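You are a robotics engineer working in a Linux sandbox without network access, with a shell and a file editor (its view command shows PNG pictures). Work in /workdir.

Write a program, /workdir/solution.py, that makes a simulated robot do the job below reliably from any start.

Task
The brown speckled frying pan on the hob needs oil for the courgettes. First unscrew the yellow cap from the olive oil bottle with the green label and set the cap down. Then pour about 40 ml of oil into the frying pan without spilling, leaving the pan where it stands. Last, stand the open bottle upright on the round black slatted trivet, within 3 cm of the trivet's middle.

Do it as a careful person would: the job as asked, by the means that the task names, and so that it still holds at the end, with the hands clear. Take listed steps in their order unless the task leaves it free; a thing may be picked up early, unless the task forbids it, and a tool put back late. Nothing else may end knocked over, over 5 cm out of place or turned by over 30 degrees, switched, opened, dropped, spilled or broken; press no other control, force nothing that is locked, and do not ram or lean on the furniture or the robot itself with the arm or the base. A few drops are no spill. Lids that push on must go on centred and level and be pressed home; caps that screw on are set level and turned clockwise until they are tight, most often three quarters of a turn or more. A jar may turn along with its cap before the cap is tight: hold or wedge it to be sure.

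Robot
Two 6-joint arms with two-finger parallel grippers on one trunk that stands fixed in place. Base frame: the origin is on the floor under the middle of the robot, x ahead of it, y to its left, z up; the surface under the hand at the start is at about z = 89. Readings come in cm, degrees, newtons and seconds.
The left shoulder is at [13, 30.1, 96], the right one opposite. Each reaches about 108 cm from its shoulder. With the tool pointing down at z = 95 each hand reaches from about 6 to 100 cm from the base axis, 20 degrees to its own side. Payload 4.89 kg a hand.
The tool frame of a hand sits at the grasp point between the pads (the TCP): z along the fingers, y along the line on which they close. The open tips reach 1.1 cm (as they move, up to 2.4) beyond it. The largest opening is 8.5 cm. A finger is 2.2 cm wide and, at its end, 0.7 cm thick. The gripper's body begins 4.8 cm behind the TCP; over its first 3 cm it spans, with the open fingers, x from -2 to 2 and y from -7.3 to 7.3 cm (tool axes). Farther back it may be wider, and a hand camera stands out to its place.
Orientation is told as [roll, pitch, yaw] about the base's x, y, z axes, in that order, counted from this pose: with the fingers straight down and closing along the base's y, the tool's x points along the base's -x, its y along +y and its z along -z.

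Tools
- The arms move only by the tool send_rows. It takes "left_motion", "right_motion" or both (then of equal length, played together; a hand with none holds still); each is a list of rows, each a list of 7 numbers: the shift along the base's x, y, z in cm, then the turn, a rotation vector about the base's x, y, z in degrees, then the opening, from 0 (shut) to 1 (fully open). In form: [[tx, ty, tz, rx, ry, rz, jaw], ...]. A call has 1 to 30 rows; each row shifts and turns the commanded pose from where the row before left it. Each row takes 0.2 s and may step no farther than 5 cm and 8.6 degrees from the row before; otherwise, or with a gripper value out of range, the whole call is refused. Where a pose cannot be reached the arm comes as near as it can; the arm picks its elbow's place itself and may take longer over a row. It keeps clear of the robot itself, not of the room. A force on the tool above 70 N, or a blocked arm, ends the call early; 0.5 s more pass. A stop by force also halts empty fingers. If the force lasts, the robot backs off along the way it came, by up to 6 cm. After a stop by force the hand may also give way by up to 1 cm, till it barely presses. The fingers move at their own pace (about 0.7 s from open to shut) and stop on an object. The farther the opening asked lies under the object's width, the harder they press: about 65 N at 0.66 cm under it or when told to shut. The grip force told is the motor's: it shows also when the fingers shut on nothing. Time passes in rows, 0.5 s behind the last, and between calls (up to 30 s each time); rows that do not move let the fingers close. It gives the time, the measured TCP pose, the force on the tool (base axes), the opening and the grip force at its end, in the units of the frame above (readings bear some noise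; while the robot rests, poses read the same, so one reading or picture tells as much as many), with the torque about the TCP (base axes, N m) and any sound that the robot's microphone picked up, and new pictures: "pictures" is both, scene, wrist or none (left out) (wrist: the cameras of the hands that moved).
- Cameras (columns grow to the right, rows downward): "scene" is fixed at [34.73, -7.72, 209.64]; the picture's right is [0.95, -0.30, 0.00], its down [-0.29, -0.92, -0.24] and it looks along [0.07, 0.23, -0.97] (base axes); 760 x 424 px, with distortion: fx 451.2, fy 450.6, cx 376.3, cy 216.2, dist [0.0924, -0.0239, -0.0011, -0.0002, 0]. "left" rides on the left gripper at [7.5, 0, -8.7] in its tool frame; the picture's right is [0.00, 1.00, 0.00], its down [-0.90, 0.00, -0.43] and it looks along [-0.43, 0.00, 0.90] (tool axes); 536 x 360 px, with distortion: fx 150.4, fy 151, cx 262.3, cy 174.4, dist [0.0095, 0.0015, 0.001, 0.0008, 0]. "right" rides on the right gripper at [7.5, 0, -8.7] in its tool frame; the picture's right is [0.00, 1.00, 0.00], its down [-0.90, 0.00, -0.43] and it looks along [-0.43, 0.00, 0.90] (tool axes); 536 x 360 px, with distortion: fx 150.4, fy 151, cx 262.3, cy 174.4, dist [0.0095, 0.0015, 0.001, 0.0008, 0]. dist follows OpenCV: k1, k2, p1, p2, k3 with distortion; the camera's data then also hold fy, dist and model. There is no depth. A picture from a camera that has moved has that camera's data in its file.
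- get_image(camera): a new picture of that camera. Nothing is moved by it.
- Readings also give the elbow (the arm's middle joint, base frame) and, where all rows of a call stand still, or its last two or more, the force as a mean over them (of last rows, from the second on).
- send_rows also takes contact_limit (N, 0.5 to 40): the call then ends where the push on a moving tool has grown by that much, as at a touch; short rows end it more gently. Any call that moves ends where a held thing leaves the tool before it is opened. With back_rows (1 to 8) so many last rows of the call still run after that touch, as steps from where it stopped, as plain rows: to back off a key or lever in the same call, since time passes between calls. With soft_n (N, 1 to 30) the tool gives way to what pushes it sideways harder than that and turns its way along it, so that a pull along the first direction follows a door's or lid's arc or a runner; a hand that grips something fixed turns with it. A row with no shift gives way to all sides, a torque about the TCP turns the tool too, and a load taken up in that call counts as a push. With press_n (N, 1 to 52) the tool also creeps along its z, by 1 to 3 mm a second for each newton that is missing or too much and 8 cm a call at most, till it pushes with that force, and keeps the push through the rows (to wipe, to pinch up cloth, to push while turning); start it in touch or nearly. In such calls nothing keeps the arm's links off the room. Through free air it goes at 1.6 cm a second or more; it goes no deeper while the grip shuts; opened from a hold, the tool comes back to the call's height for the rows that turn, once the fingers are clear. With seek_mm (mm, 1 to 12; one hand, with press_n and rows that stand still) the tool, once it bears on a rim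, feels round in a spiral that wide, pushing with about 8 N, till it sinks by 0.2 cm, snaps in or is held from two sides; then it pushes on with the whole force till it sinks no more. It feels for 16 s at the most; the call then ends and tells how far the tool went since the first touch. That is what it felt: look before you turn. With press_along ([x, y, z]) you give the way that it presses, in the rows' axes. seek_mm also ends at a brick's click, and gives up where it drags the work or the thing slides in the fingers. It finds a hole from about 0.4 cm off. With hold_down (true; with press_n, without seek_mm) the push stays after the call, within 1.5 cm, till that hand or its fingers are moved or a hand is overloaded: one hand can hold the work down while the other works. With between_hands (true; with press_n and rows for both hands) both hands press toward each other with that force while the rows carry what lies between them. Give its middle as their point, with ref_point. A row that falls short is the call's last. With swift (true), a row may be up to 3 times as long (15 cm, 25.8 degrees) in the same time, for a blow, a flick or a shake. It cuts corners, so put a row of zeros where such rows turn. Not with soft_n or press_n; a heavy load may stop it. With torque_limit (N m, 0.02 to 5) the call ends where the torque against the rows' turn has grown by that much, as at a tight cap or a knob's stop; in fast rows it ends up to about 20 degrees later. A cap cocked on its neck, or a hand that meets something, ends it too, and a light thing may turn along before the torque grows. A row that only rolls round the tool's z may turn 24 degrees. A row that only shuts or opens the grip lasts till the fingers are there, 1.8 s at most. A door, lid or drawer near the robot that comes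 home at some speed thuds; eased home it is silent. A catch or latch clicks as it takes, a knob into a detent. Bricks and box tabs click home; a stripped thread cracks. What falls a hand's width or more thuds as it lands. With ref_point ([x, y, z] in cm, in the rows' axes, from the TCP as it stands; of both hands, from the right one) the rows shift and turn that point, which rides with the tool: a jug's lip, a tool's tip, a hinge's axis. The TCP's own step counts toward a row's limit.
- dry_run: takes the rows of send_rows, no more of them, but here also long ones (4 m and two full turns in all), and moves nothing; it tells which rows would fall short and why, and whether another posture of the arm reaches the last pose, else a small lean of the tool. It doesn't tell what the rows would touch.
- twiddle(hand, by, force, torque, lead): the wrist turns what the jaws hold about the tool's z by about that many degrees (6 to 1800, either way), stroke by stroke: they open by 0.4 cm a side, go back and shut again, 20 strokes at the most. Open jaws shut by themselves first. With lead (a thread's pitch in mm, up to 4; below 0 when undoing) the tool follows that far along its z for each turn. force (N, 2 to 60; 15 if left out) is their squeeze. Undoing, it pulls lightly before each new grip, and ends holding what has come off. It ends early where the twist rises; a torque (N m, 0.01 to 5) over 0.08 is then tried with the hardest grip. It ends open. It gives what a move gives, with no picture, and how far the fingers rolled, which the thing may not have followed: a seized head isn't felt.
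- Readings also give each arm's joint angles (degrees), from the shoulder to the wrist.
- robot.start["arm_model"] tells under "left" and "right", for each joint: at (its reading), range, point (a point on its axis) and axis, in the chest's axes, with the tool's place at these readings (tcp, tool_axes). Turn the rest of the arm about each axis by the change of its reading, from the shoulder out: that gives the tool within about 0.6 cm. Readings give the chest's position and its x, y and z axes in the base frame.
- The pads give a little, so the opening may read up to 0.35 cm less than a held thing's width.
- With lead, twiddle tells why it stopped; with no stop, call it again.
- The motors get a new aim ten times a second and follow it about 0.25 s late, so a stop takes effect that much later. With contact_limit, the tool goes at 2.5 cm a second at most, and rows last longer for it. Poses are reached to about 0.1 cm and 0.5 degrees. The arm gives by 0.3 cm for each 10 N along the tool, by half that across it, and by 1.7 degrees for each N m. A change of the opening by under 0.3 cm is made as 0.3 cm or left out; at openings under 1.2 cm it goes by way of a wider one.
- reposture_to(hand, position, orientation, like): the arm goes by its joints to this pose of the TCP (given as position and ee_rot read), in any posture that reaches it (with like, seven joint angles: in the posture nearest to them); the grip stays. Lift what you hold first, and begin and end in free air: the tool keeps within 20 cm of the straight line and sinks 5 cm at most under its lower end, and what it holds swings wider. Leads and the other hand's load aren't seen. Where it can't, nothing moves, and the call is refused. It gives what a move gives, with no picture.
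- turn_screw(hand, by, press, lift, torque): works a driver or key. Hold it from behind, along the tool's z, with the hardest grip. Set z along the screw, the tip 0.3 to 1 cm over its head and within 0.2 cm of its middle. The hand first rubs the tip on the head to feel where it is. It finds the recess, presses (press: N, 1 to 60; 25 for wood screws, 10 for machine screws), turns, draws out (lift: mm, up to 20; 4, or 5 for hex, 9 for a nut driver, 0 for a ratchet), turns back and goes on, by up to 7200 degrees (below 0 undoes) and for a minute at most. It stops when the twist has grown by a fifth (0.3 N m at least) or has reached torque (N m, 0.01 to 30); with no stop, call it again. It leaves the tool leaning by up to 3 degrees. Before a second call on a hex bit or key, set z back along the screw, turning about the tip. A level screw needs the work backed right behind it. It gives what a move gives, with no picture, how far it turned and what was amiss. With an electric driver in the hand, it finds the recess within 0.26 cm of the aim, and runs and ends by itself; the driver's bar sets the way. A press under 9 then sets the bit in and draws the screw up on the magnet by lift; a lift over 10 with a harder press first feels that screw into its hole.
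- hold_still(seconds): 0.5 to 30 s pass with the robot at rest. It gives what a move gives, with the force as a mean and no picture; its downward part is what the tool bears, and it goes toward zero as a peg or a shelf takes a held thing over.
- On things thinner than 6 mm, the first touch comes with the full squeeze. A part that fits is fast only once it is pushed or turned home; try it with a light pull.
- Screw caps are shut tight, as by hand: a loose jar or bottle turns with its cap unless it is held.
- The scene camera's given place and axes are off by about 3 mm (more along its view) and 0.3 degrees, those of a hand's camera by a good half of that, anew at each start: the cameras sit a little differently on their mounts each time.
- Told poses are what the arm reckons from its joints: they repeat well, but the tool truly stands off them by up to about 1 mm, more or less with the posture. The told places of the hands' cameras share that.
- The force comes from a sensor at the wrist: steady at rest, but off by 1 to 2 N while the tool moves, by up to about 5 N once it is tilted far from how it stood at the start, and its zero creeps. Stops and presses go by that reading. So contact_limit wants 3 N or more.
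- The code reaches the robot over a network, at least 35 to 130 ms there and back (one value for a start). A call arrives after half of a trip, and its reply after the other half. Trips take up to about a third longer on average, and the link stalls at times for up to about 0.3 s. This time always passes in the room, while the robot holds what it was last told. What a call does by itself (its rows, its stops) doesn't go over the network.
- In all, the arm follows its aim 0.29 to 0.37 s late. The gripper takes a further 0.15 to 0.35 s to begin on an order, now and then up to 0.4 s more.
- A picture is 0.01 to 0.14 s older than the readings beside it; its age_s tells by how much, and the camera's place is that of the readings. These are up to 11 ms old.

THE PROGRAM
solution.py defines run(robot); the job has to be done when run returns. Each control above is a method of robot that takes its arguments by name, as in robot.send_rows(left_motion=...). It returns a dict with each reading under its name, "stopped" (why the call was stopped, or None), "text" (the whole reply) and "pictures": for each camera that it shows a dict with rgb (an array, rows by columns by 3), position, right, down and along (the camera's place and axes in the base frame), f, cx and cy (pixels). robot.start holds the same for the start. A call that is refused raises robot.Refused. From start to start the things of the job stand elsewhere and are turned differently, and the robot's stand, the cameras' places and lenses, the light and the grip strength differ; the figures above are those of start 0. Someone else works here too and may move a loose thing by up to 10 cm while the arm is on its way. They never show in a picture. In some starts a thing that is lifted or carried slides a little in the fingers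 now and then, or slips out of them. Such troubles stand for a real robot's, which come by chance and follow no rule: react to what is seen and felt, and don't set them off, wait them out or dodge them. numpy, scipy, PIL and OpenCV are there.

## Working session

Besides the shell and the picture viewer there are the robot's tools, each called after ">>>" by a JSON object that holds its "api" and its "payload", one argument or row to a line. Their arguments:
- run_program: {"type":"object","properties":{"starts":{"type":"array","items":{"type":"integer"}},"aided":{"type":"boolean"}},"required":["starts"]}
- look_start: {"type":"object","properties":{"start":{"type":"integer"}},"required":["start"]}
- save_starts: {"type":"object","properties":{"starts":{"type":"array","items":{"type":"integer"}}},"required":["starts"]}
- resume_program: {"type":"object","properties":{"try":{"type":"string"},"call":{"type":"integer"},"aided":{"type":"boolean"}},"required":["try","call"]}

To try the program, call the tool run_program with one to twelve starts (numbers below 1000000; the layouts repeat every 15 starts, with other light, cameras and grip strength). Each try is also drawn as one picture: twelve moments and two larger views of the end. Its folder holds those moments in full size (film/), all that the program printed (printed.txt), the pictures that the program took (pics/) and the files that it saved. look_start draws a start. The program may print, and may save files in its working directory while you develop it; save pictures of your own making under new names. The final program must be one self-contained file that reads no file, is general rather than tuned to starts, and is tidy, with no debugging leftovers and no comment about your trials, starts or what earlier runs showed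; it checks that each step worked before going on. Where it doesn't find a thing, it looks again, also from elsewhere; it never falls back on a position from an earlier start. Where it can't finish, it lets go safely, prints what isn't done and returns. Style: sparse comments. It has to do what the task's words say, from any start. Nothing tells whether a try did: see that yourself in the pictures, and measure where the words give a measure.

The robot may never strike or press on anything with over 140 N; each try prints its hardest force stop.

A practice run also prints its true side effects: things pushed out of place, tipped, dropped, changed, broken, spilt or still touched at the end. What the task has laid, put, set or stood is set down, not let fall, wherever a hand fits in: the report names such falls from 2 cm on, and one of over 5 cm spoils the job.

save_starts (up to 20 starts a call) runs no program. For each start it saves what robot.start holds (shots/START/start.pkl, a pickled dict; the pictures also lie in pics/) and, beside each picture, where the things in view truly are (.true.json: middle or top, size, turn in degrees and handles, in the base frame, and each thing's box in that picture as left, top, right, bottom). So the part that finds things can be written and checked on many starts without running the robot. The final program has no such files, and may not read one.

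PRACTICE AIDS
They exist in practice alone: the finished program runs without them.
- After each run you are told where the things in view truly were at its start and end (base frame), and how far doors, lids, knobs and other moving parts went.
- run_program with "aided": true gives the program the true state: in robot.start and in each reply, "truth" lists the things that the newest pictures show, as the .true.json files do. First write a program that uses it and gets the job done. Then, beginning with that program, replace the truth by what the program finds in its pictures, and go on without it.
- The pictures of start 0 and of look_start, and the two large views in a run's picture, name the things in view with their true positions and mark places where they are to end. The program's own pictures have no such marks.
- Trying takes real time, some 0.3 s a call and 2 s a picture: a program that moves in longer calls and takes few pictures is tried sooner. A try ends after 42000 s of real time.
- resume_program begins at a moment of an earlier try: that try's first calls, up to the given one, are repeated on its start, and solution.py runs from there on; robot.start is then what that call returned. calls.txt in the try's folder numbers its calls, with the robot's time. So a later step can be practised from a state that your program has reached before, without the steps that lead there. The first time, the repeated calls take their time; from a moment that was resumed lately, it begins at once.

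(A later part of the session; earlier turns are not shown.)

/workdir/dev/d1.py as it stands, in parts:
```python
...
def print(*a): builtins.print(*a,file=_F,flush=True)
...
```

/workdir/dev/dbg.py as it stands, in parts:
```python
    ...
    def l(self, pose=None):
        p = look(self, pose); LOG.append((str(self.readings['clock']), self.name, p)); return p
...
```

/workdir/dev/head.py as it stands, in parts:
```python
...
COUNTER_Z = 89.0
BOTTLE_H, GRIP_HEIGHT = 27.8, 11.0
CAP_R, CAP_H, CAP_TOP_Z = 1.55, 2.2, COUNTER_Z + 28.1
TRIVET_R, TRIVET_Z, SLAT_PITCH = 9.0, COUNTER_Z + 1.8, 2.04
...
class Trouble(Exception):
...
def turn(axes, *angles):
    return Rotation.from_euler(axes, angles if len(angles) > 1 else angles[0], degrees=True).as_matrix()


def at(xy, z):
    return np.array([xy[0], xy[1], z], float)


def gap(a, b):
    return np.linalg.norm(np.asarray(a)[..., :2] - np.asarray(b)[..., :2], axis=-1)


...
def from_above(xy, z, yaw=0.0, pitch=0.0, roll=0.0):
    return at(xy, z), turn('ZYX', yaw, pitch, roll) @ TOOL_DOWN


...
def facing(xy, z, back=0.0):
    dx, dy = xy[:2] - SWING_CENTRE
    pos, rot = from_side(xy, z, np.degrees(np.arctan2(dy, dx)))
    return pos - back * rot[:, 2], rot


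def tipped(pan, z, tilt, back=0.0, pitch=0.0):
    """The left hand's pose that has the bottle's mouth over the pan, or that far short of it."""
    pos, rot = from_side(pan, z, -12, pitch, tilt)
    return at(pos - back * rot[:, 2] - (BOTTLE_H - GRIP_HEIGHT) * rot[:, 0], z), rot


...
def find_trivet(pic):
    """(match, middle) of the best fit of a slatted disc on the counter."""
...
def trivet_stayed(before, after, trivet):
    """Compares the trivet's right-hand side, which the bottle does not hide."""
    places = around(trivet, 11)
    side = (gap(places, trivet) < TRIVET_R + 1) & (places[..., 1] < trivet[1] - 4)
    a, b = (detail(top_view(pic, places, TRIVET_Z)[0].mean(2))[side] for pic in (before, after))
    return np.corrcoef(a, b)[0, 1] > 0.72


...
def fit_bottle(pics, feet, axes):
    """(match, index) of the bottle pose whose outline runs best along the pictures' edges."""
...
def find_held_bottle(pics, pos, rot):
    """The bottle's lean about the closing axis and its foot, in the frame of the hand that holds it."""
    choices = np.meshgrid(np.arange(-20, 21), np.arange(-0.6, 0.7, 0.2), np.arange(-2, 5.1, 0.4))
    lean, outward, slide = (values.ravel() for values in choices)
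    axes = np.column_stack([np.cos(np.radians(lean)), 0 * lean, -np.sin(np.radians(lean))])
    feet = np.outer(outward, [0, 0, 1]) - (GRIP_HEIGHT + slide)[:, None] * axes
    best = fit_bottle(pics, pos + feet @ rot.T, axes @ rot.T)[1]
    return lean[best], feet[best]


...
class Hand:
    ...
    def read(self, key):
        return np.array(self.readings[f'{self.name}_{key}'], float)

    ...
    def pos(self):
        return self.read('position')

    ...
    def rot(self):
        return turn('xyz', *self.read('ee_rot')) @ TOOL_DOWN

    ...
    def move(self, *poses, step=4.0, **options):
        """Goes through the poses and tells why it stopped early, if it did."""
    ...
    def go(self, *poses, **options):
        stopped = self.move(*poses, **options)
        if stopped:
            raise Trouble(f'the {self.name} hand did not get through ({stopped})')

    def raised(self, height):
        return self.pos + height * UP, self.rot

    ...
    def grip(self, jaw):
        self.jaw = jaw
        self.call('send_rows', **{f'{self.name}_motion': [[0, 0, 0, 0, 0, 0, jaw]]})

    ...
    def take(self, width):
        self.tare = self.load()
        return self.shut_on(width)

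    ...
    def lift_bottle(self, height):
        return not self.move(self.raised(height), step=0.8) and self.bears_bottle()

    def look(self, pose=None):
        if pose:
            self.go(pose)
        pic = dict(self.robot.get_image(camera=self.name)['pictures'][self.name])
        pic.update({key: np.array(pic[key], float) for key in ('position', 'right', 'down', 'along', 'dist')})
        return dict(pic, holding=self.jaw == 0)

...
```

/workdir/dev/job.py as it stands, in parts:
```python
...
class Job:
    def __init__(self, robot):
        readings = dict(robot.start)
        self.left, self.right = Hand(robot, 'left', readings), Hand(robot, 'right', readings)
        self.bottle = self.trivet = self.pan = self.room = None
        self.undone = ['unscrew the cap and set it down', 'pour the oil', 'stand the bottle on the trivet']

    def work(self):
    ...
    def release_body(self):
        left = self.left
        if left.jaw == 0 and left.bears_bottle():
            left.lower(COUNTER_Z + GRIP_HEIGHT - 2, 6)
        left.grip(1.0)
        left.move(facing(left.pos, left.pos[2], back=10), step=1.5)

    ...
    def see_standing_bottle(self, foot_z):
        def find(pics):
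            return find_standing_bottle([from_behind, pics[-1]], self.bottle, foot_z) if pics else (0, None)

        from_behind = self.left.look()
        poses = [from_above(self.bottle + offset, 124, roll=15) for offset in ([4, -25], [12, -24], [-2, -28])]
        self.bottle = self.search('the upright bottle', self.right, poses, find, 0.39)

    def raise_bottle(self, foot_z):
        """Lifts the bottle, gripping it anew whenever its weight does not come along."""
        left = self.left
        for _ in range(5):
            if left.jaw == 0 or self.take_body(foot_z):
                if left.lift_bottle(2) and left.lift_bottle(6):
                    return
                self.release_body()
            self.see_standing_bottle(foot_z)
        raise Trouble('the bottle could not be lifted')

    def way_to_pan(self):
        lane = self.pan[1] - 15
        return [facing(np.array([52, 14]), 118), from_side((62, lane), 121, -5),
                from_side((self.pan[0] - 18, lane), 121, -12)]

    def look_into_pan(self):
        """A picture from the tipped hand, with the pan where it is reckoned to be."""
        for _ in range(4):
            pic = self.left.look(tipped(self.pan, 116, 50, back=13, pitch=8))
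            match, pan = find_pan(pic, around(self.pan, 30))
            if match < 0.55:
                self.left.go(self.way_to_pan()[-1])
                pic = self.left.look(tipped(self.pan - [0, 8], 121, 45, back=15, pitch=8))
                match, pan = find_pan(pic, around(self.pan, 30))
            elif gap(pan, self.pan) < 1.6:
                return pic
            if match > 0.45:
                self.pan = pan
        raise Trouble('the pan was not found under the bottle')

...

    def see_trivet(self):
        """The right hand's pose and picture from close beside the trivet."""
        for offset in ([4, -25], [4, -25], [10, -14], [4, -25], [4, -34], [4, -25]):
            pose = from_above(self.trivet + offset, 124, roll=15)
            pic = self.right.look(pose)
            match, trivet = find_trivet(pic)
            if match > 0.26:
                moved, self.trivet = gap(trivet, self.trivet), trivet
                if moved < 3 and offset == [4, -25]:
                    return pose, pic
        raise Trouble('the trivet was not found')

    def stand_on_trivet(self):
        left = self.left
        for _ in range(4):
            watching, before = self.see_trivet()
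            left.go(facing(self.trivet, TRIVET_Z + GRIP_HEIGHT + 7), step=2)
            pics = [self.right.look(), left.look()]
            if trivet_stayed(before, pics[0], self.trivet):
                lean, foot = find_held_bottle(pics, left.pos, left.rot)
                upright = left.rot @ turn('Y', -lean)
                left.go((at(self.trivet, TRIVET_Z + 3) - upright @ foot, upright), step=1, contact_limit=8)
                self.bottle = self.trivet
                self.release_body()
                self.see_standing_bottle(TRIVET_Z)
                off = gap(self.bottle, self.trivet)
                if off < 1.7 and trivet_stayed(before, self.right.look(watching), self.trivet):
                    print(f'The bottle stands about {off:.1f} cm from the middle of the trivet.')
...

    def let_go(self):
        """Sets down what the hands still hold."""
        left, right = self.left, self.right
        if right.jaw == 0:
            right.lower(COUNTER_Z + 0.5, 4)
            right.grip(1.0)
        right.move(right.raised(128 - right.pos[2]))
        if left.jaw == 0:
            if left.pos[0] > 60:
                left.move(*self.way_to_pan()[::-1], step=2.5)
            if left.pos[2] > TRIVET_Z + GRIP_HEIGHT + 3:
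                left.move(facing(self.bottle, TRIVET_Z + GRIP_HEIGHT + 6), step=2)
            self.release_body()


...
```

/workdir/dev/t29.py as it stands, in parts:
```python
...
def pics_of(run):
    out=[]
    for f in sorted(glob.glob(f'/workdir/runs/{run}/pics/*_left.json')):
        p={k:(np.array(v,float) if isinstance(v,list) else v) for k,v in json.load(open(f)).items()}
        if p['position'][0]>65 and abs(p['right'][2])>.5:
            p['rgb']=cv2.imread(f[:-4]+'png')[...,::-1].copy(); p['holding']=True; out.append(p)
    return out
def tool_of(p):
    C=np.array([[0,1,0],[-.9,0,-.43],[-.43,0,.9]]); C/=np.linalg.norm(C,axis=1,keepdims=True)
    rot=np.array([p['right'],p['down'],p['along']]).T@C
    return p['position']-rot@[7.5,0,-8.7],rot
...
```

```bash
cd /workdir; cat dev/t29.py; cat dev/dbg.py; cat dev/faults.py; ls runs; ls runs/024* | head -30
```

```text
from head import *
import glob,json,pickle,time
def pics_of(run):
    out=[]
    for f in sorted(glob.glob(f'/workdir/runs/{run}/pics/*_left.json')):
        p={k:(np.array(v,float) if isinstance(v,list) else v) for k,v in json.load(open(f)).items()}
        if p['position'][0]>65 and abs(p['right'][2])>.5:
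            p['rgb']=cv2.imread(f[:-4]+'png')[...,::-1].copy(); p['holding']=True; out.append(p)
    return out
def tool_of(p):
    C=np.array([[0,1,0],[-.9,0,-.43],[-.43,0,.9]]); C/=np.linalg.norm(C,axis=1,keepdims=True)
    rot=np.array([p['right'],p['down'],p['along']]).T@C
    return p['position']-rot@[7.5,0,-8.7],rot
def seat(p):
    pos,rot=tool_of(p)
    lean,outward,slide=(v.ravel() for v in np.meshgrid(np.arange(-15,16,3),np.arange(-.6,.7,.3),np.arange(-2,10.1,.4)))
    axes=np.column_stack([np.cos(np.radians(lean)),0*lean,-np.sin(np.radians(lean))])
    feet=np.outer(outward,[0,0,1])-(GRIP_HEIGHT+slide)[:,None]*axes
    m,b=fit_bottle([p],pos+feet@rot.T,axes@rot.T); return m,lean[b],slide[b]
if __name__=='__main__':
    ims=[]
    for run in sorted(r.split('/')[-1] for r in glob.glob('/workdir/runs/02[134]_*')+glob.glob('/workdir/runs/014*')):
        P=pics_of(run)
        if not P: continue
        print(run,*['%.2f/%d/%.1f'%seat(p) for p in P[:1]+P[-5:]])
        if run[:3] in('024','014'):
            im=cv2.resize(P[-1]['rgb'][:300,130:400,::-1],(180,200)); cv2.putText(im,run,(3,14),0,.45,(0,255,255),1); ims.append(im)
    cv2.imwrite('/tmp/a.png',np.vstack([np.hstack(ims[:7]),np.hstack(ims[7:14])]))


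# ---- dev only
_run = run
def run(robot):
    import builtins, traceback, pickle
    F = open('notes.txt', 'w'); LOG = []
    def note(*a): builtins.print(*a, file=F, flush=True)
    g = globals()
    def wrap(name):
        f = g[name]
        def w(*a, **k):
            r = f(*a, **k); note('  ', name, r if name != 'find_held_bottle' else r); return r
        g[name] = w
    for n in ('cap_near', 'cap_in_two', 'find_trivet', 'trivet_stayed', 'find_pan', 'find_standing_bottle', 'find_held_bottle', 'puddle_ml'): wrap(n)
    np.set_printoptions(precision=2, suppress=True, legacy='1.25')
    call = Hand.call
    def c(self, tool, **a):
        r = call(self, tool, **a); s = self.readings; n = self.name
        note(s['clock'], n, tool, s[n + '_position'], s[n + '_ee_rot'], 'F', s.get(n + '_mean force') if tool == 'hold_still' else s[n + '_contact_force'], 'w', s[n + '_gripper_width'], (r or '')[:70]); return r
    Hand.call = c
    look = Hand.look
    def l(self, pose=None):
        p = look(self, pose); LOG.append((str(self.readings['clock']), self.name, p)); return p
    Hand.look = l
    tip = Job.tip_once
    def t(self, tilt): note('TIP', tilt); tip(self, tilt)
    Job.tip_once = t
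    try: _run(robot)
    except Exception: builtins.print(traceback.format_exc()[-900:])
    pickle.dump(LOG, open('log.pkl', 'wb'))


# ---- dev only: injected faults
_run2 = run
def run(robot):
    t = str(robot.start.get('truth'))
    x = next(k for k, key in ((40, '49.2'), (41, '40.5'), (42, '43.9'), (43, '47.9'), (44, '26.9'), (48, '37.4'), (0, '')) if key in t[t.find('olive oil bottle'):][:120])
    print('fault set', x)
    count = {}
    def nth(name): count[name] = count.get(name, 0) + 1; return count[name]
    def after(cls, name, extra):
        f = getattr(cls, name)
        def w(self, *a, **k):
            r = f(self, *a, **k); extra(self, nth(name)); return r
        setattr(cls, name, w)
    lift = Hand.lift_bottle
    def lift_w(self, h):
        n = nth('lift')
        if (x == 40 and n == 1) or (x == 41 and n == 2):
            print('slip at lift', n); self.grip(1.0); self.move(self.raised(h), step=0.8); self.jaw = 0.0
            return self.bears_bottle()
        return lift(self, h)
    Hand.lift_bottle = lift_w
    if x == 41:
        def off(self, n):
            if n == 2: self.bottle = self.bottle + [1.2, 0]; self.trivet = self.trivet + [-1.5, 0]
        after(Job, 'see_standing_bottle', off)
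    if x == 42:
        lc = Job.lift_cap
        def lc_w(self):
            if nth('lc') == 1:
                self.right.grip(0.6); self.right.move(self.right.raised(3.5), step=1)
            return lc(self)
        Job.lift_cap = lc_w
    if x == 43:
        sc = Job.set_cap_down
        def sc_w(self):
            if nth('sc') == 1:
                self.right.move(from_above((42, -20), 122, 90), from_above((42, -20), 99, 90)); self.right.grip(0.7); self.right.jaw = 0.0
                self.right.move(from_above((42, -20), 105, 90)); self.right.shut_on(3.2); self.right.grip(1.0); return False
            return sc(self)
        Job.set_cap_down = sc_w
    if x == 44:
        def s1(self, n): self.bottle = self.bottle + [6, -7]
        after(Job, 'survey', s1)
        def s2(self, n):
            if n == 1: self.bottle = self.bottle + [-4, -6]
        after(Job, 'see_cap', s2)
    if x in (48, 40):
        def s3(self, n): self.pan = self.pan + ([-7, 6] if x == 48 else [5, -8])
        after(Job, 'open_bottle', s3)
        def s4(self, n): self.trivet = self.trivet + ([7, 6] if x == 48 else [-4, -9])
        after(Job, 'pour', s4)
    _run2(robot)
002_start0
003_start0
004_start0
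005_start0
006_start0
007_start0
008_start0
009_start0
010_start0
012_start1
012_start4
013_start10
013_start11
013_start12
013_start13
013_start14
013_start2
013_start3
013_start5
013_start6
013_start7
013_start8
013_start9
014_start3
014_start5
015_start5
016_start5
017_start5
018_start5
019_start5
020_start5
021_start40
021_start41
021_start42
021_start43
021_start44
021_start48
022_start43
023_start40
023_start41
023_start42
023_start43
023_start44
023_start48
024_start60
024_start61
024_start62
024_start64
024_start65
024_start66
024_start67
024_start68
024_start69
024_start72
024_start74
024_start78
runs/024_start60:
calls.txt
film
film.png
pics
printed.txt
solution.py

runs/024_start61:
calls.txt
film
film.png
pics
printed.txt
solution.py

runs/024_start62:
calls.txt
film
film.png
pics
printed.txt
solution.py

runs/024_start64:
calls.txt
film
film.png
pics
printed.txt
```

```bash
cd /workdir; cat runs/024_start64/calls.txt | cut -c1-170 | sed -n 30,110p; cat runs/024_start64/printed.txt; ls runs/024_start64/pics | tr '\n' ' '
```

```text
30 54.5 s send_rows
31 64.9 s send_rows
32 67.5 s send_rows
33 71.1 s send_rows
34 71.2 s get_image
35 72.5 s send_rows
36 77.3 s send_rows
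37 78.4 s hold_still
38 80.7 s send_rows
39 81.7 s send_rows
40 81.8 s get_image
41 86.8 s send_rows
42 86.9 s get_image
43 109.3 s twiddle
44 111.7 s send_rows
45 112.7 s send_rows
46 118.0 s send_rows
47 123.7 s send_rows
48 124.7 s send_rows
49 126.3 s send_rows
50 127.7 s send_rows
51 127.8 s get_image
52 132.4 s send_rows
53 133.8 s send_rows
54 134.9 s hold_still
55 138.4 s send_rows
56 139.5 s hold_still
57 140.6 s hold_still
58 145.6 s send_rows
59 148.0 s send_rows
60 148.1 s get_image
61 149.2 s send_rows
62 149.4 s get_image
63 155.4 s send_rows
64 156.4 s send_rows
65 156.5 s get_image
66 162.6 s send_rows
67 163.6 s send_rows
68 163.7 s get_image
69 169.8 s send_rows
70 170.8 s send_rows
71 170.8 s get_image
72 176.9 s send_rows
73 177.9 s send_rows
74 178.0 s get_image
75 183.4 s send_rows
76 184.4 s send_rows
77 189.8 s send_rows
78 192.2 s send_rows
79 193.4 s hold_still
80 195.4 s send_rows
81 197.6 s send_rows
Stopped: the left hand did not get through (stopped in row 24 (left hand): the held thing left the tool; the commanded pose is now the measured one). Not done: pour the oil; stand the bottle on the trivet.
000_left.json 000_left.png 000_right.json 000_right.png 000_scene.json 000_scene.png 003_left.json 003_left.png 006_left.json 006_left.png 008_left.json 008_left.png 010_left.json 010_left.png 013_left.json 013_left.png 016_left.json 016_left.png 018_right.json 018_right.png 036_right.json 036_right.png 043_right.json 043_right.png 050_right.json 050_right.png 053_right.json 053_right.png 065_right.json 065_right.png 077_left.json 077_left.png 079_left.json 079_left.png 083_left.json 083_left.png 086_left.json 086_left.png 090_left.json 090_left.png 093_left.json 093_left.png 
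```

View /workdir/runs/024_start64/film.png

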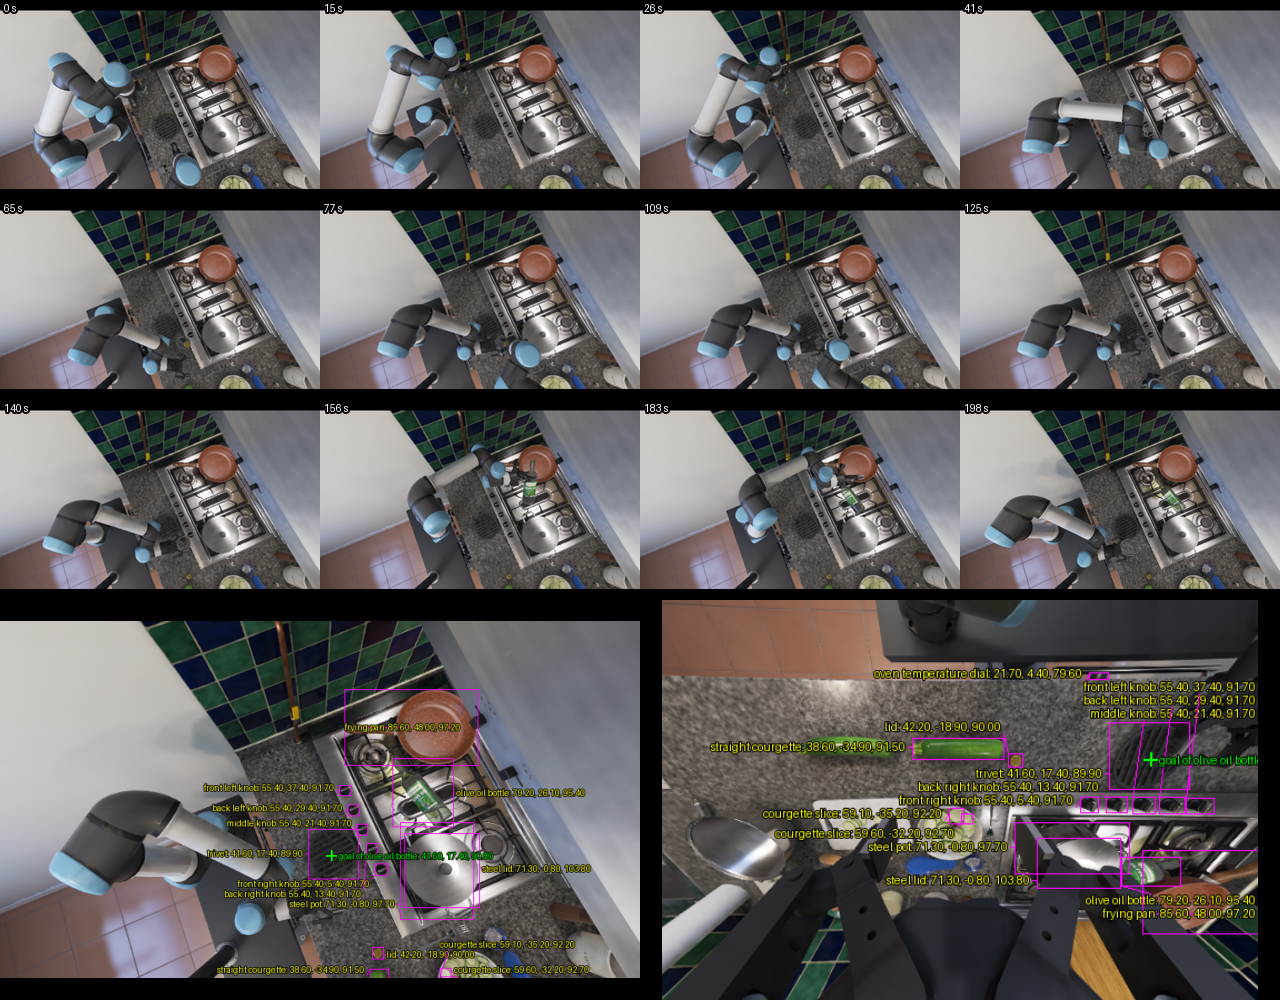

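```bash
cd /workdir/dev; cat > t30.py <<'E'
from t29 import *
def load(f):
    p={k:(np.array(v,float) if isinstance(v,list) else v) for k,v in json.load(open(f)).items()}
    p['rgb']=cv2.imread(f[:-4]+'png')[...,::-1].copy(); p['holding']=True; return p
def fit(pics,pos,rot,top=10.1):
    lean,outward,slide=(v.ravel() for v in np.meshgrid(np.arange(-20,21),np.arange(-.6,.7,.2),np.arange(-2,top,.4)))
    axes=np.column_stack([np.cos(np.radians(lean)),0*lean,-np.sin(np.radians(lean))])
    feet=np.outer(outward,[0,0,1])-(GRIP_HEIGHT+slide)[:,None]*axes
    m,b=fit_bottle(pics,pos+feet@rot.T,axes@rot.T); return m,lean[b],slide[b]
if __name__=='__main__':
  ims=[]
  for run in sorted(glob.glob('/workdir/runs/02[134]_*')+glob.glob('/workdir/runs/014*')):
    fs=sorted(glob.glob(run+'/pics/*.json'))
    P=pics_of(run.split('/')[-1])
    for i,f in enumerate(fs):
        if not f.endswith('left.json'): continue
        p=load(f); pos,rot=tool_of(p)
        if abs(pos[2]-108.8)<.5 and rot[2,0]>.95:
            r=load(fs[i-1]); t=time.time()
            a=fit([p],pos,rot); dt=time.time()-t
            print(run[14:],'left %.2f/%d/%.1f'%a,'both %.2f/%d/%.1f'%fit([r,p],pos,rot),'both5 %.2f/%d/%.1f'%fit([r,p],pos,rot,5.1),'pan',*['%.2f/%d/%.1f'%fit([q],*tool_of(q)) for q in P[:1]+P[-1:]],'%.2fs'%dt)
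            im=cv2.resize(p['rgb'][...,::-1],(268,180)); cv2.putText(im,run[14:],(3,14),0,.45,(0,255,255),1); ims.append(im)
  cv2.imwrite('/tmp/a.png',np.vstack([np.hstack(ims[-12+4*i:][:4]) for i in range(3)]))
E
python3 t30.py
```

```text
014_start3 left 0.30/2/2.0 both 0.27/2/2.0 both5 0.27/2/2.0 pan 0.32/-6/0.4 0.32/-7/0.4 0.19s
014_start5 left 0.32/5/1.2 both 0.35/2/1.6 both5 0.35/2/1.6 pan 0.39/-4/-0.0 0.35/-2/0.8 0.17s
021_start40 left 0.37/-2/-0.0 both 0.36/0/-0.0 both5 0.36/0/-0.0 pan 0.34/0/-0.0 0.32/5/-0.0 0.16s
021_start41 left 0.35/-2/-0.0 both 0.37/1/-0.0 both5 0.37/1/-0.0 pan 0.32/2/-0.8 0.31/1/-0.8 0.18s
021_start42 left 0.38/0/1.2 both 0.46/1/1.2 both5 0.46/1/1.2 pan 0.33/0/0.4 0.31/-10/0.4 0.18s
021_start43 left 0.37/1/-0.0 both 0.38/-1/-0.0 both5 0.38/-1/-0.0 pan 0.31/3/0.8 0.33/-4/-0.4 0.18s
021_start44 left 0.28/-5/-0.0 both 0.33/-1/0.8 both5 0.33/-1/0.8 pan 0.31/-4/-0.0 0.31/-5/-0.0 0.18s
021_start48 left 0.39/1/0.4 both 0.41/0/-0.0 both5 0.41/0/-0.0 pan 0.34/3/0.4 0.35/4/-0.0 0.21s
023_start40 left 0.36/1/-0.0 both 0.36/1/-0.0 both5 0.36/1/-0.0 pan 0.32/0/-0.0 0.32/-4/-0.4 0.18s
023_start41 left 0.28/6/0.4 both 0.35/1/-0.0 both5 0.35/1/-0.0 pan 0.29/4/-0.0 0.29/1/0.4 0.18s
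023_start41 left 0.26/-2/-0.4 both 0.32/0/0.4 both5 0.32/0/0.4 pan 0.29/4/-0.0 0.29/1/0.4 0.18s
023_start41 left 0.40/-1/-0.0 both 0.40/-1/-0.0 both5 0.40/-1/-0.0 pan 0.29/4/-0.0 0.29/1/0.4 0.17s
023_start42 left 0.46/2/1.2 both 0.50/2/1.2 both5 0.50/2/1.2 pan 0.31/4/0.8 0.32/2/0.8 0.19s
023_start43 left 0.36/2/0.4 both 0.40/-1/-0.0 both5 0.40/-1/-0.0 pan 0.30/-1/0.4 0.33/-4/-0.4 0.20s
023_start44 left 0.32/-1/-0.0 both 0.37/-2/0.4 both5 0.37/-2/0.4 pan 0.43/-3/0.4 0.40/-3/0.4 0.19s
024_start60 left 0.35/1/0.4 both 0.37/1/-0.0 both5 0.37/1/-0.0 pan 0.32/-2/-0.4 0.31/-4/-0.0 0.21s
024_start61 left 0.36/-2/-0.0 both 0.38/1/-0.0 both5 0.38/1/-0.0 pan 0.38/-2/-0.0 0.37/-2/-0.0 0.20s
024_start62 left 0.35/2/0.4 both 0.42/0/0.4 both5 0.42/0/0.4 pan 0.29/5/-0.4 0.31/-5/-0.0 0.21s
024_start65 left 0.35/-8/-0.4 both 0.40/-1/-0.0 both5 0.40/-1/-0.0 pan 0.31/-3/0.4 0.32/0/0.8 0.20s
024_start66 left 0.38/2/0.8 both 0.39/2/0.8 both5 0.39/2/0.8 pan 0.33/5/-0.0 0.36/1/-0.8 0.20s
024_start67 left 0.29/11/5.2 both 0.35/5/4.8 both5 0.35/5/4.8 pan 0.34/2/3.6 0.32/5/4.4 0.21s
024_start68 left 0.41/0/-0.0 both 0.44/1/-0.0 both5 0.44/1/-0.0 pan 0.32/5/-0.0 0.35/4/-0.0 0.19s
024_start69 left 0.29/-1/-0.0 both 0.31/1/-0.0 both5 0.31/1/-0.0 pan 0.31/6/-0.0 0.31/-2/-0.0 0.19s
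024_start72 left 0.42/0/-0.0 both 0.40/1/-0.0 both5 0.40/1/-0.0 pan 0.35/3/-0.0 0.35/3/-0.0 0.21s
024_start74 left 0.34/12/2.8 both 0.34/5/3.2 both5 0.34/5/3.2 pan 0.31/-1/0.4 0.32/8/2.4 0.17s
024_start78 left 0.42/5/0.8 both 0.43/-1/0.8 both5 0.43/-1/0.8 pan 0.34/-11/-0.4 0.35/-1/0.8 0.17s
```

View /tmp/a.png

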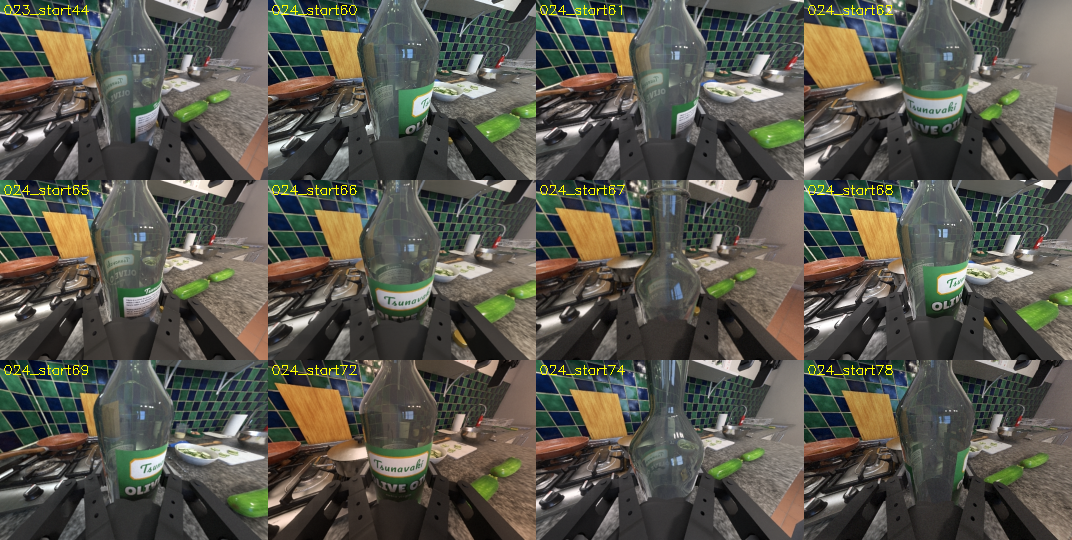

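```bash
cd /workdir/dev; cp head.py head_a.py; cp job.py job_a.py
python3 - <<'E'
h=open('head.py').read(); j=open('job.py').read()
def rep(s,a,b):
    assert s.count(a)==1,a
    return s.replace(a,b)
h=rep(h,'''    """The bottle's lean about the closing axis and its foot, in the frame of the hand that holds it."""
    choices = np.meshgrid(np.arange(-20, 21), np.arange(-0.6, 0.7, 0.2), np.arange(-2, 5.1, 0.4))''',
'''    """How far the bottle has slid down, its lean about the closing axis and its foot, in the holding hand's frame."""
    choices = np.meshgrid(np.arange(-20, 21), np.arange(-0.6, 0.7, 0.2), np.arange(-2, 10.1, 0.4))''')
h=rep(h,"    return lean[best], feet[best]","    return slide[best], lean[best], feet[best]")
h=rep(h,"BOTTLE_H, GRIP_HEIGHT = 27.8, 11.0","BOTTLE_H, GRIP_HEIGHT, MAX_SLIDE = 27.8, 11.0, 3.5")
j=rep(j,'''        self.bottle = self.trivet = self.pan = self.room = None
''','''        self.bottle = self.trivet = self.pan = self.room = None
        self.slide = 0.0
''')
j=rep(j,'''        poses = [from_above(self.bottle + offset, 124, roll=15) for offset in ([4, -25], [12, -24], [-2, -28])]
''','''        poses = [watching(self.bottle + offset) for offset in ([0, 0], [8, 1], [-6, -3])]
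''')
j=rep(j,'''    def raise_bottle(self, foot_z):
        """Lifts the bottle, gripping it anew whenever its weight does not come along."""
''','''    def bottle_seated(self, pic):
        self.slide = find_held_bottle([pic], self.left.pos, self.left.rot)[0]
        return self.slide < MAX_SLIDE

    def raise_bottle(self, foot_z):
        """Lifts the bottle, gripping it anew whenever it slides or its weight does not come along."""
''')
j=rep(j,'''left.lift_bottle(2) and left.lift_bottle(6):''','''left.lift_bottle(2) and left.lift_bottle(6) and self.bottle_seated(left.look()):''')
j=rep(j,'''    def way_to_pan(self):''','''    def hover(self, spot, foot_z):
        """Holds the bottle's foot a hand's width over the spot and gives both hands' pictures of it."""
        self.bottle_seated(self.left.look())
        self.left.go(facing(spot, foot_z + 7 + GRIP_HEIGHT + self.slide), step=2)
        return [self.right.look(watching(spot)), self.left.look()]

    def stand_bottle(self, spot, foot_z, pics):
        left = self.left
        _, lean, foot = find_held_bottle(pics, left.pos, left.rot)
        upright = left.rot @ turn('Y', -lean)
        left.go((at(spot, foot_z + 3) - upright @ foot, upright), step=1, contact_limit=8)
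        self.bottle = spot
        self.release_body()
        self.see_standing_bottle(foot_z)

    def grip_anew(self):
        self.left.go(*self.way_to_pan()[::-1], step=2.5)
        self.stand_bottle(self.bottle, COUNTER_Z, self.hover(self.bottle, COUNTER_Z))
        self.raise_bottle(COUNTER_Z)
        self.left.go(*self.way_to_pan(), step=2.5)

    def way_to_pan(self):''')
j=rep(j,'''        """A picture from the tipped hand, with the pan where it is reckoned to be."""
        for _ in range(4):
            pic = self.left.look(tipped(self.pan, 116, 50, back=13, pitch=8))
''','''        """A picture from the tipped hand, with the bottle well held and the pan where it is reckoned to be."""
        for _ in range(6):
            pic = self.left.look(tipped(self.pan, 116, 50, back=13, pitch=8))
            if not self.bottle_seated(pic):
                self.grip_anew()
                continue
''')
j=rep(j,"raise Trouble('the pan was not found under the bottle')","raise Trouble('the bottle could not be held over the pan')")
a=j.index('    def see_trivet(self):'); b=j.index('    def let_go(self):')
j=j[:a]+'''    def see_trivet(self):
        """The right hand's picture from close beside the trivet, and the pose that it was taken from."""
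        for offset in ([0, 0], [0, 0], [6, 11], [0, 0], [0, -9], [0, 0]):
            pose = watching(self.trivet + offset)
            pic = self.right.look(pose)
            match, trivet = find_trivet(pic)
            if match > 0.26:
                moved, self.trivet = gap(trivet, self.trivet), trivet
                if moved < 3 and not any(offset):
                    return pic, pose
        raise Trouble('the trivet was not found')

    def stand_on_trivet(self):
        for _ in range(4):
            before, pose = self.see_trivet()
            pics = self.hover(self.trivet, TRIVET_Z, pose)
            if trivet_stayed(before, pics[0], self.trivet):
                self.stand_bottle(self.trivet, TRIVET_Z, pics)
                off = gap(self.bottle, self.trivet)
                if off < 1.7 and trivet_stayed(before, self.right.look(pose), self.trivet):
                    print(f'The bottle stands about {off:.1f} cm from the middle of the trivet.')
                    return
                self.raise_bottle(TRIVET_Z)
            self.left.go(self.way_to_pan()[0], step=2)
        raise Trouble('the bottle did not come to stand in the middle of the trivet')

'''+j[b:]
j=rep(j,"    def hover(self, spot, foot_z):","    def hover(self, spot, foot_z, right_pose):")
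j=rep(j,"self.right.look(watching(spot)), self.left.look()","self.right.look(right_pose), self.left.look()")
j=rep(j,'''        self.stand_bottle(self.bottle, COUNTER_Z, self.hover(self.bottle, COUNTER_Z))
''','''        pics = self.hover(self.bottle, COUNTER_Z, watching(self.bottle))
        self.stand_bottle(self.bottle, COUNTER_Z, pics)
''')
j=rep(j,'''            if left.pos[2] > TRIVET_Z + GRIP_HEIGHT + 3:
                left.move(facing(self.bottle, TRIVET_Z + GRIP_HEIGHT + 6), step=2)
''','''            standing_z = TRIVET_Z + GRIP_HEIGHT + self.slide
            if left.pos[2] > standing_z + 3:
                left.move(facing(self.bottle, standing_z + 5), step=2)
''')
h=rep(h,'''def tipped(pan''','''def watching(xy):
    return from_above(xy + [4, -25], 124, roll=15)


def tipped(pan''')
open('head.py','w').write(h); open('job.py','w').write(j)
E
cat head.py job.py dbg.py > ../solution.py; python3 -m pyflakes ../solution.py; awk 'length>120' head.py job.py; diff job_a.py job.py
```

```text
14a15
>         self.slide = 0.0
225c226
<         poses = [from_above(self.bottle + offset, 124, roll=15) for offset in ([4, -25], [12, -24], [-2, -28])]
---
>         poses = [watching(self.bottle + offset) for offset in ([0, 0], [8, 1], [-6, -3])]
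227a229,232
>     def bottle_seated(self, pic):
>         self.slide = find_held_bottle([pic], self.left.pos, self.left.rot)[0]
>         return self.slide < MAX_SLIDE
> 
229c234
<         """Lifts the bottle, gripping it anew whenever its weight does not come along."""
---
>         """Lifts the bottle, gripping it anew whenever it slides or its weight does not come along."""
233c238
<                 if left.lift_bottle(2) and left.lift_bottle(6):
---
>                 if left.lift_bottle(2) and left.lift_bottle(6) and self.bottle_seated(left.look()):
238a244,265
>     def hover(self, spot, foot_z, right_pose):
>         """Holds the bottle's foot a hand's width over the spot and gives both hands' pictures of it."""
>         self.bottle_seated(self.left.look())
>         self.left.go(facing(spot, foot_z + 7 + GRIP_HEIGHT + self.slide), step=2)
>         return [self.right.look(right_pose), self.left.look()]
> 
>     def stand_bottle(self, spot, foot_z, pics):
>         left = self.left
>         _, lean, foot = find_held_bottle(pics, left.pos, left.rot)
>         upright = left.rot @ turn('Y', -lean)
>         left.go((at(spot, foot_z + 3) - upright @ foot, upright), step=1, contact_limit=8)
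>         self.bottle = spot
>         self.release_body()
>         self.see_standing_bottle(foot_z)
> 
>     def grip_anew(self):
>         self.left.go(*self.way_to_pan()[::-1], step=2.5)
>         pics = self.hover(self.bottle, COUNTER_Z, watching(self.bottle))
>         self.stand_bottle(self.bottle, COUNTER_Z, pics)
>         self.raise_bottle(COUNTER_Z)
>         self.left.go(*self.way_to_pan(), step=2.5)
> 
245,246c272,273
<         """A picture from the tipped hand, with the pan where it is reckoned to be."""
<         for _ in range(4):
---
>         """A picture from the tipped hand, with the bottle well held and the pan where it is reckoned to be."""
>         for _ in range(6):
247a275,277
>             if not self.bottle_seated(pic):
>                 self.grip_anew()
>                 continue
257c287
<         raise Trouble('the pan was not found under the bottle')
---
>         raise Trouble('the bottle could not be held over the pan')
292,294c322,324
<         """The right hand's pose and picture from close beside the trivet."""
<         for offset in ([4, -25], [4, -25], [10, -14], [4, -25], [4, -34], [4, -25]):
<             pose = from_above(self.trivet + offset, 124, roll=15)
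---
>         """The right hand's picture from close beside the trivet, and the pose that it was taken from."""
>         for offset in ([0, 0], [0, 0], [6, 11], [0, 0], [0, -9], [0, 0]):
>             pose = watching(self.trivet + offset)
299,300c329,330
<                 if moved < 3 and offset == [4, -25]:
<                     return pose, pic
---
>                 if moved < 3 and not any(offset):
>                     return pic, pose
304d333
<         left = self.left
306,308c335,336
<             watching, before = self.see_trivet()
<             left.go(facing(self.trivet, TRIVET_Z + GRIP_HEIGHT + 7), step=2)
<             pics = [self.right.look(), left.look()]
---
>             before, pose = self.see_trivet()
>             pics = self.hover(self.trivet, TRIVET_Z, pose)
310,315c338
<                 lean, foot = find_held_bottle(pics, left.pos, left.rot)
<                 upright = left.rot @ turn('Y', -lean)
<                 left.go((at(self.trivet, TRIVET_Z + 3) - upright @ foot, upright), step=1, contact_limit=8)
<                 self.bottle = self.trivet
<                 self.release_body()
<                 self.see_standing_bottle(TRIVET_Z)
---
>                 self.stand_bottle(self.trivet, TRIVET_Z, pics)
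317c340
<                 if off < 1.7 and trivet_stayed(before, self.right.look(watching), self.trivet):
---
>                 if off < 1.7 and trivet_stayed(before, self.right.look(pose), self.trivet):
321c344
<             left.go(self.way_to_pan()[0], step=2)
---
>             self.left.go(self.way_to_pan()[0], step=2)
334,335c357,359
<             if left.pos[2] > TRIVET_Z + GRIP_HEIGHT + 3:
<                 left.move(facing(self.bottle, TRIVET_Z + GRIP_HEIGHT + 6), step=2)
---
>             standing_z = TRIVET_Z + GRIP_HEIGHT + self.slide
>             if left.pos[2] > standing_z + 3:
>                 left.move(facing(self.bottle, standing_z + 5), step=2)
python3.13: No module named pyflakes
```

```bash
cd /workdir/dev
python3 - <<'E'
j=open('job.py').read()
def rep(s,a,b):
    assert s.count(a)==1,a
    return s.replace(a,b)
j=rep(j,'''    def hover(self, spot, foot_z, right_pose):
        """Holds the bottle's foot a hand's width over the spot and gives both hands' pictures of it."""''','''    def hover(self, spot, foot_z):
        """Holds the bottle's foot 7 cm over the spot and gives both hands' pictures of it."""''')
j=rep(j,"self.right.look(right_pose)","self.right.look()")
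j=rep(j,'''        pics = self.hover(self.bottle, COUNTER_Z, watching(self.bottle))
        self.stand_bottle(self.bottle, COUNTER_Z, pics)
''','''        self.right.go(watching(self.bottle))
        self.stand_bottle(self.bottle, COUNTER_Z, self.hover(self.bottle, COUNTER_Z))
''')
j=rep(j,"self.hover(self.trivet, TRIVET_Z, pose)","self.hover(self.trivet, TRIVET_Z)")
open('job.py','w').write(j)
E
for s in 60 62 64 67 72 74; do python3 -c "
import json;print($s,json.load(open('/workdir/runs/024_start$s/pics/000_left.json'))['position'])"; done
```

```text
60 [28.3, 31.08, 144.33]
62 [34.11, 37.3, 136.58]
64 [22.6, 36.59, 143.69]
67 [29.25, 42.23, 139.96]
72 [15.19, 31.42, 138.72]
74 [19.69, 38.81, 143.52]
```

```bash
cd /workdir/dev
cat > faults2.py <<'E'


# ---- dev only: a bottle that sits low in the fingers
_run2 = run
def run(robot):
    x = robot.start['pictures']['left']['position'][0]
    case = {28.3: (5.0, 'none'), 34.11: (6.3, 'lift'), 15.19: (4.5, 'dry')}.get(round(float(x), 2))
    print('fault case', case)
    if case:
        ob, seated, ml = Job.open_bottle, Job.bottle_seated, puddle_ml
        state = dict(n=0, wet=0)
        def ob_w(self):
            ob(self); l = self.left; l.grip(1.0); l.go(l.raised(case[0]), step=1); l.take(7.45)
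        def seated_w(self, pic):
            r = seated(self, pic); state['n'] += 1
            if case[1] == 'lift' and state['n'] == 1: return True
            if case[1] == 'dry' and state['wet'] < 5: return True
            if not r: print('not seated', round(self.slide, 1))
            return r
        def ml_w(*a):
            state['wet'] = ml(*a); return state['wet']
        Job.open_bottle, Job.bottle_seated = ob_w, seated_w
        globals()['puddle_ml'] = ml_w
    _run2(robot)
E
cat head.py job.py dbg.py faults2.py > ../solution.py; python3 -c "import ast;ast.parse(open('../solution.py').read())"
```

```text
(no output)
```

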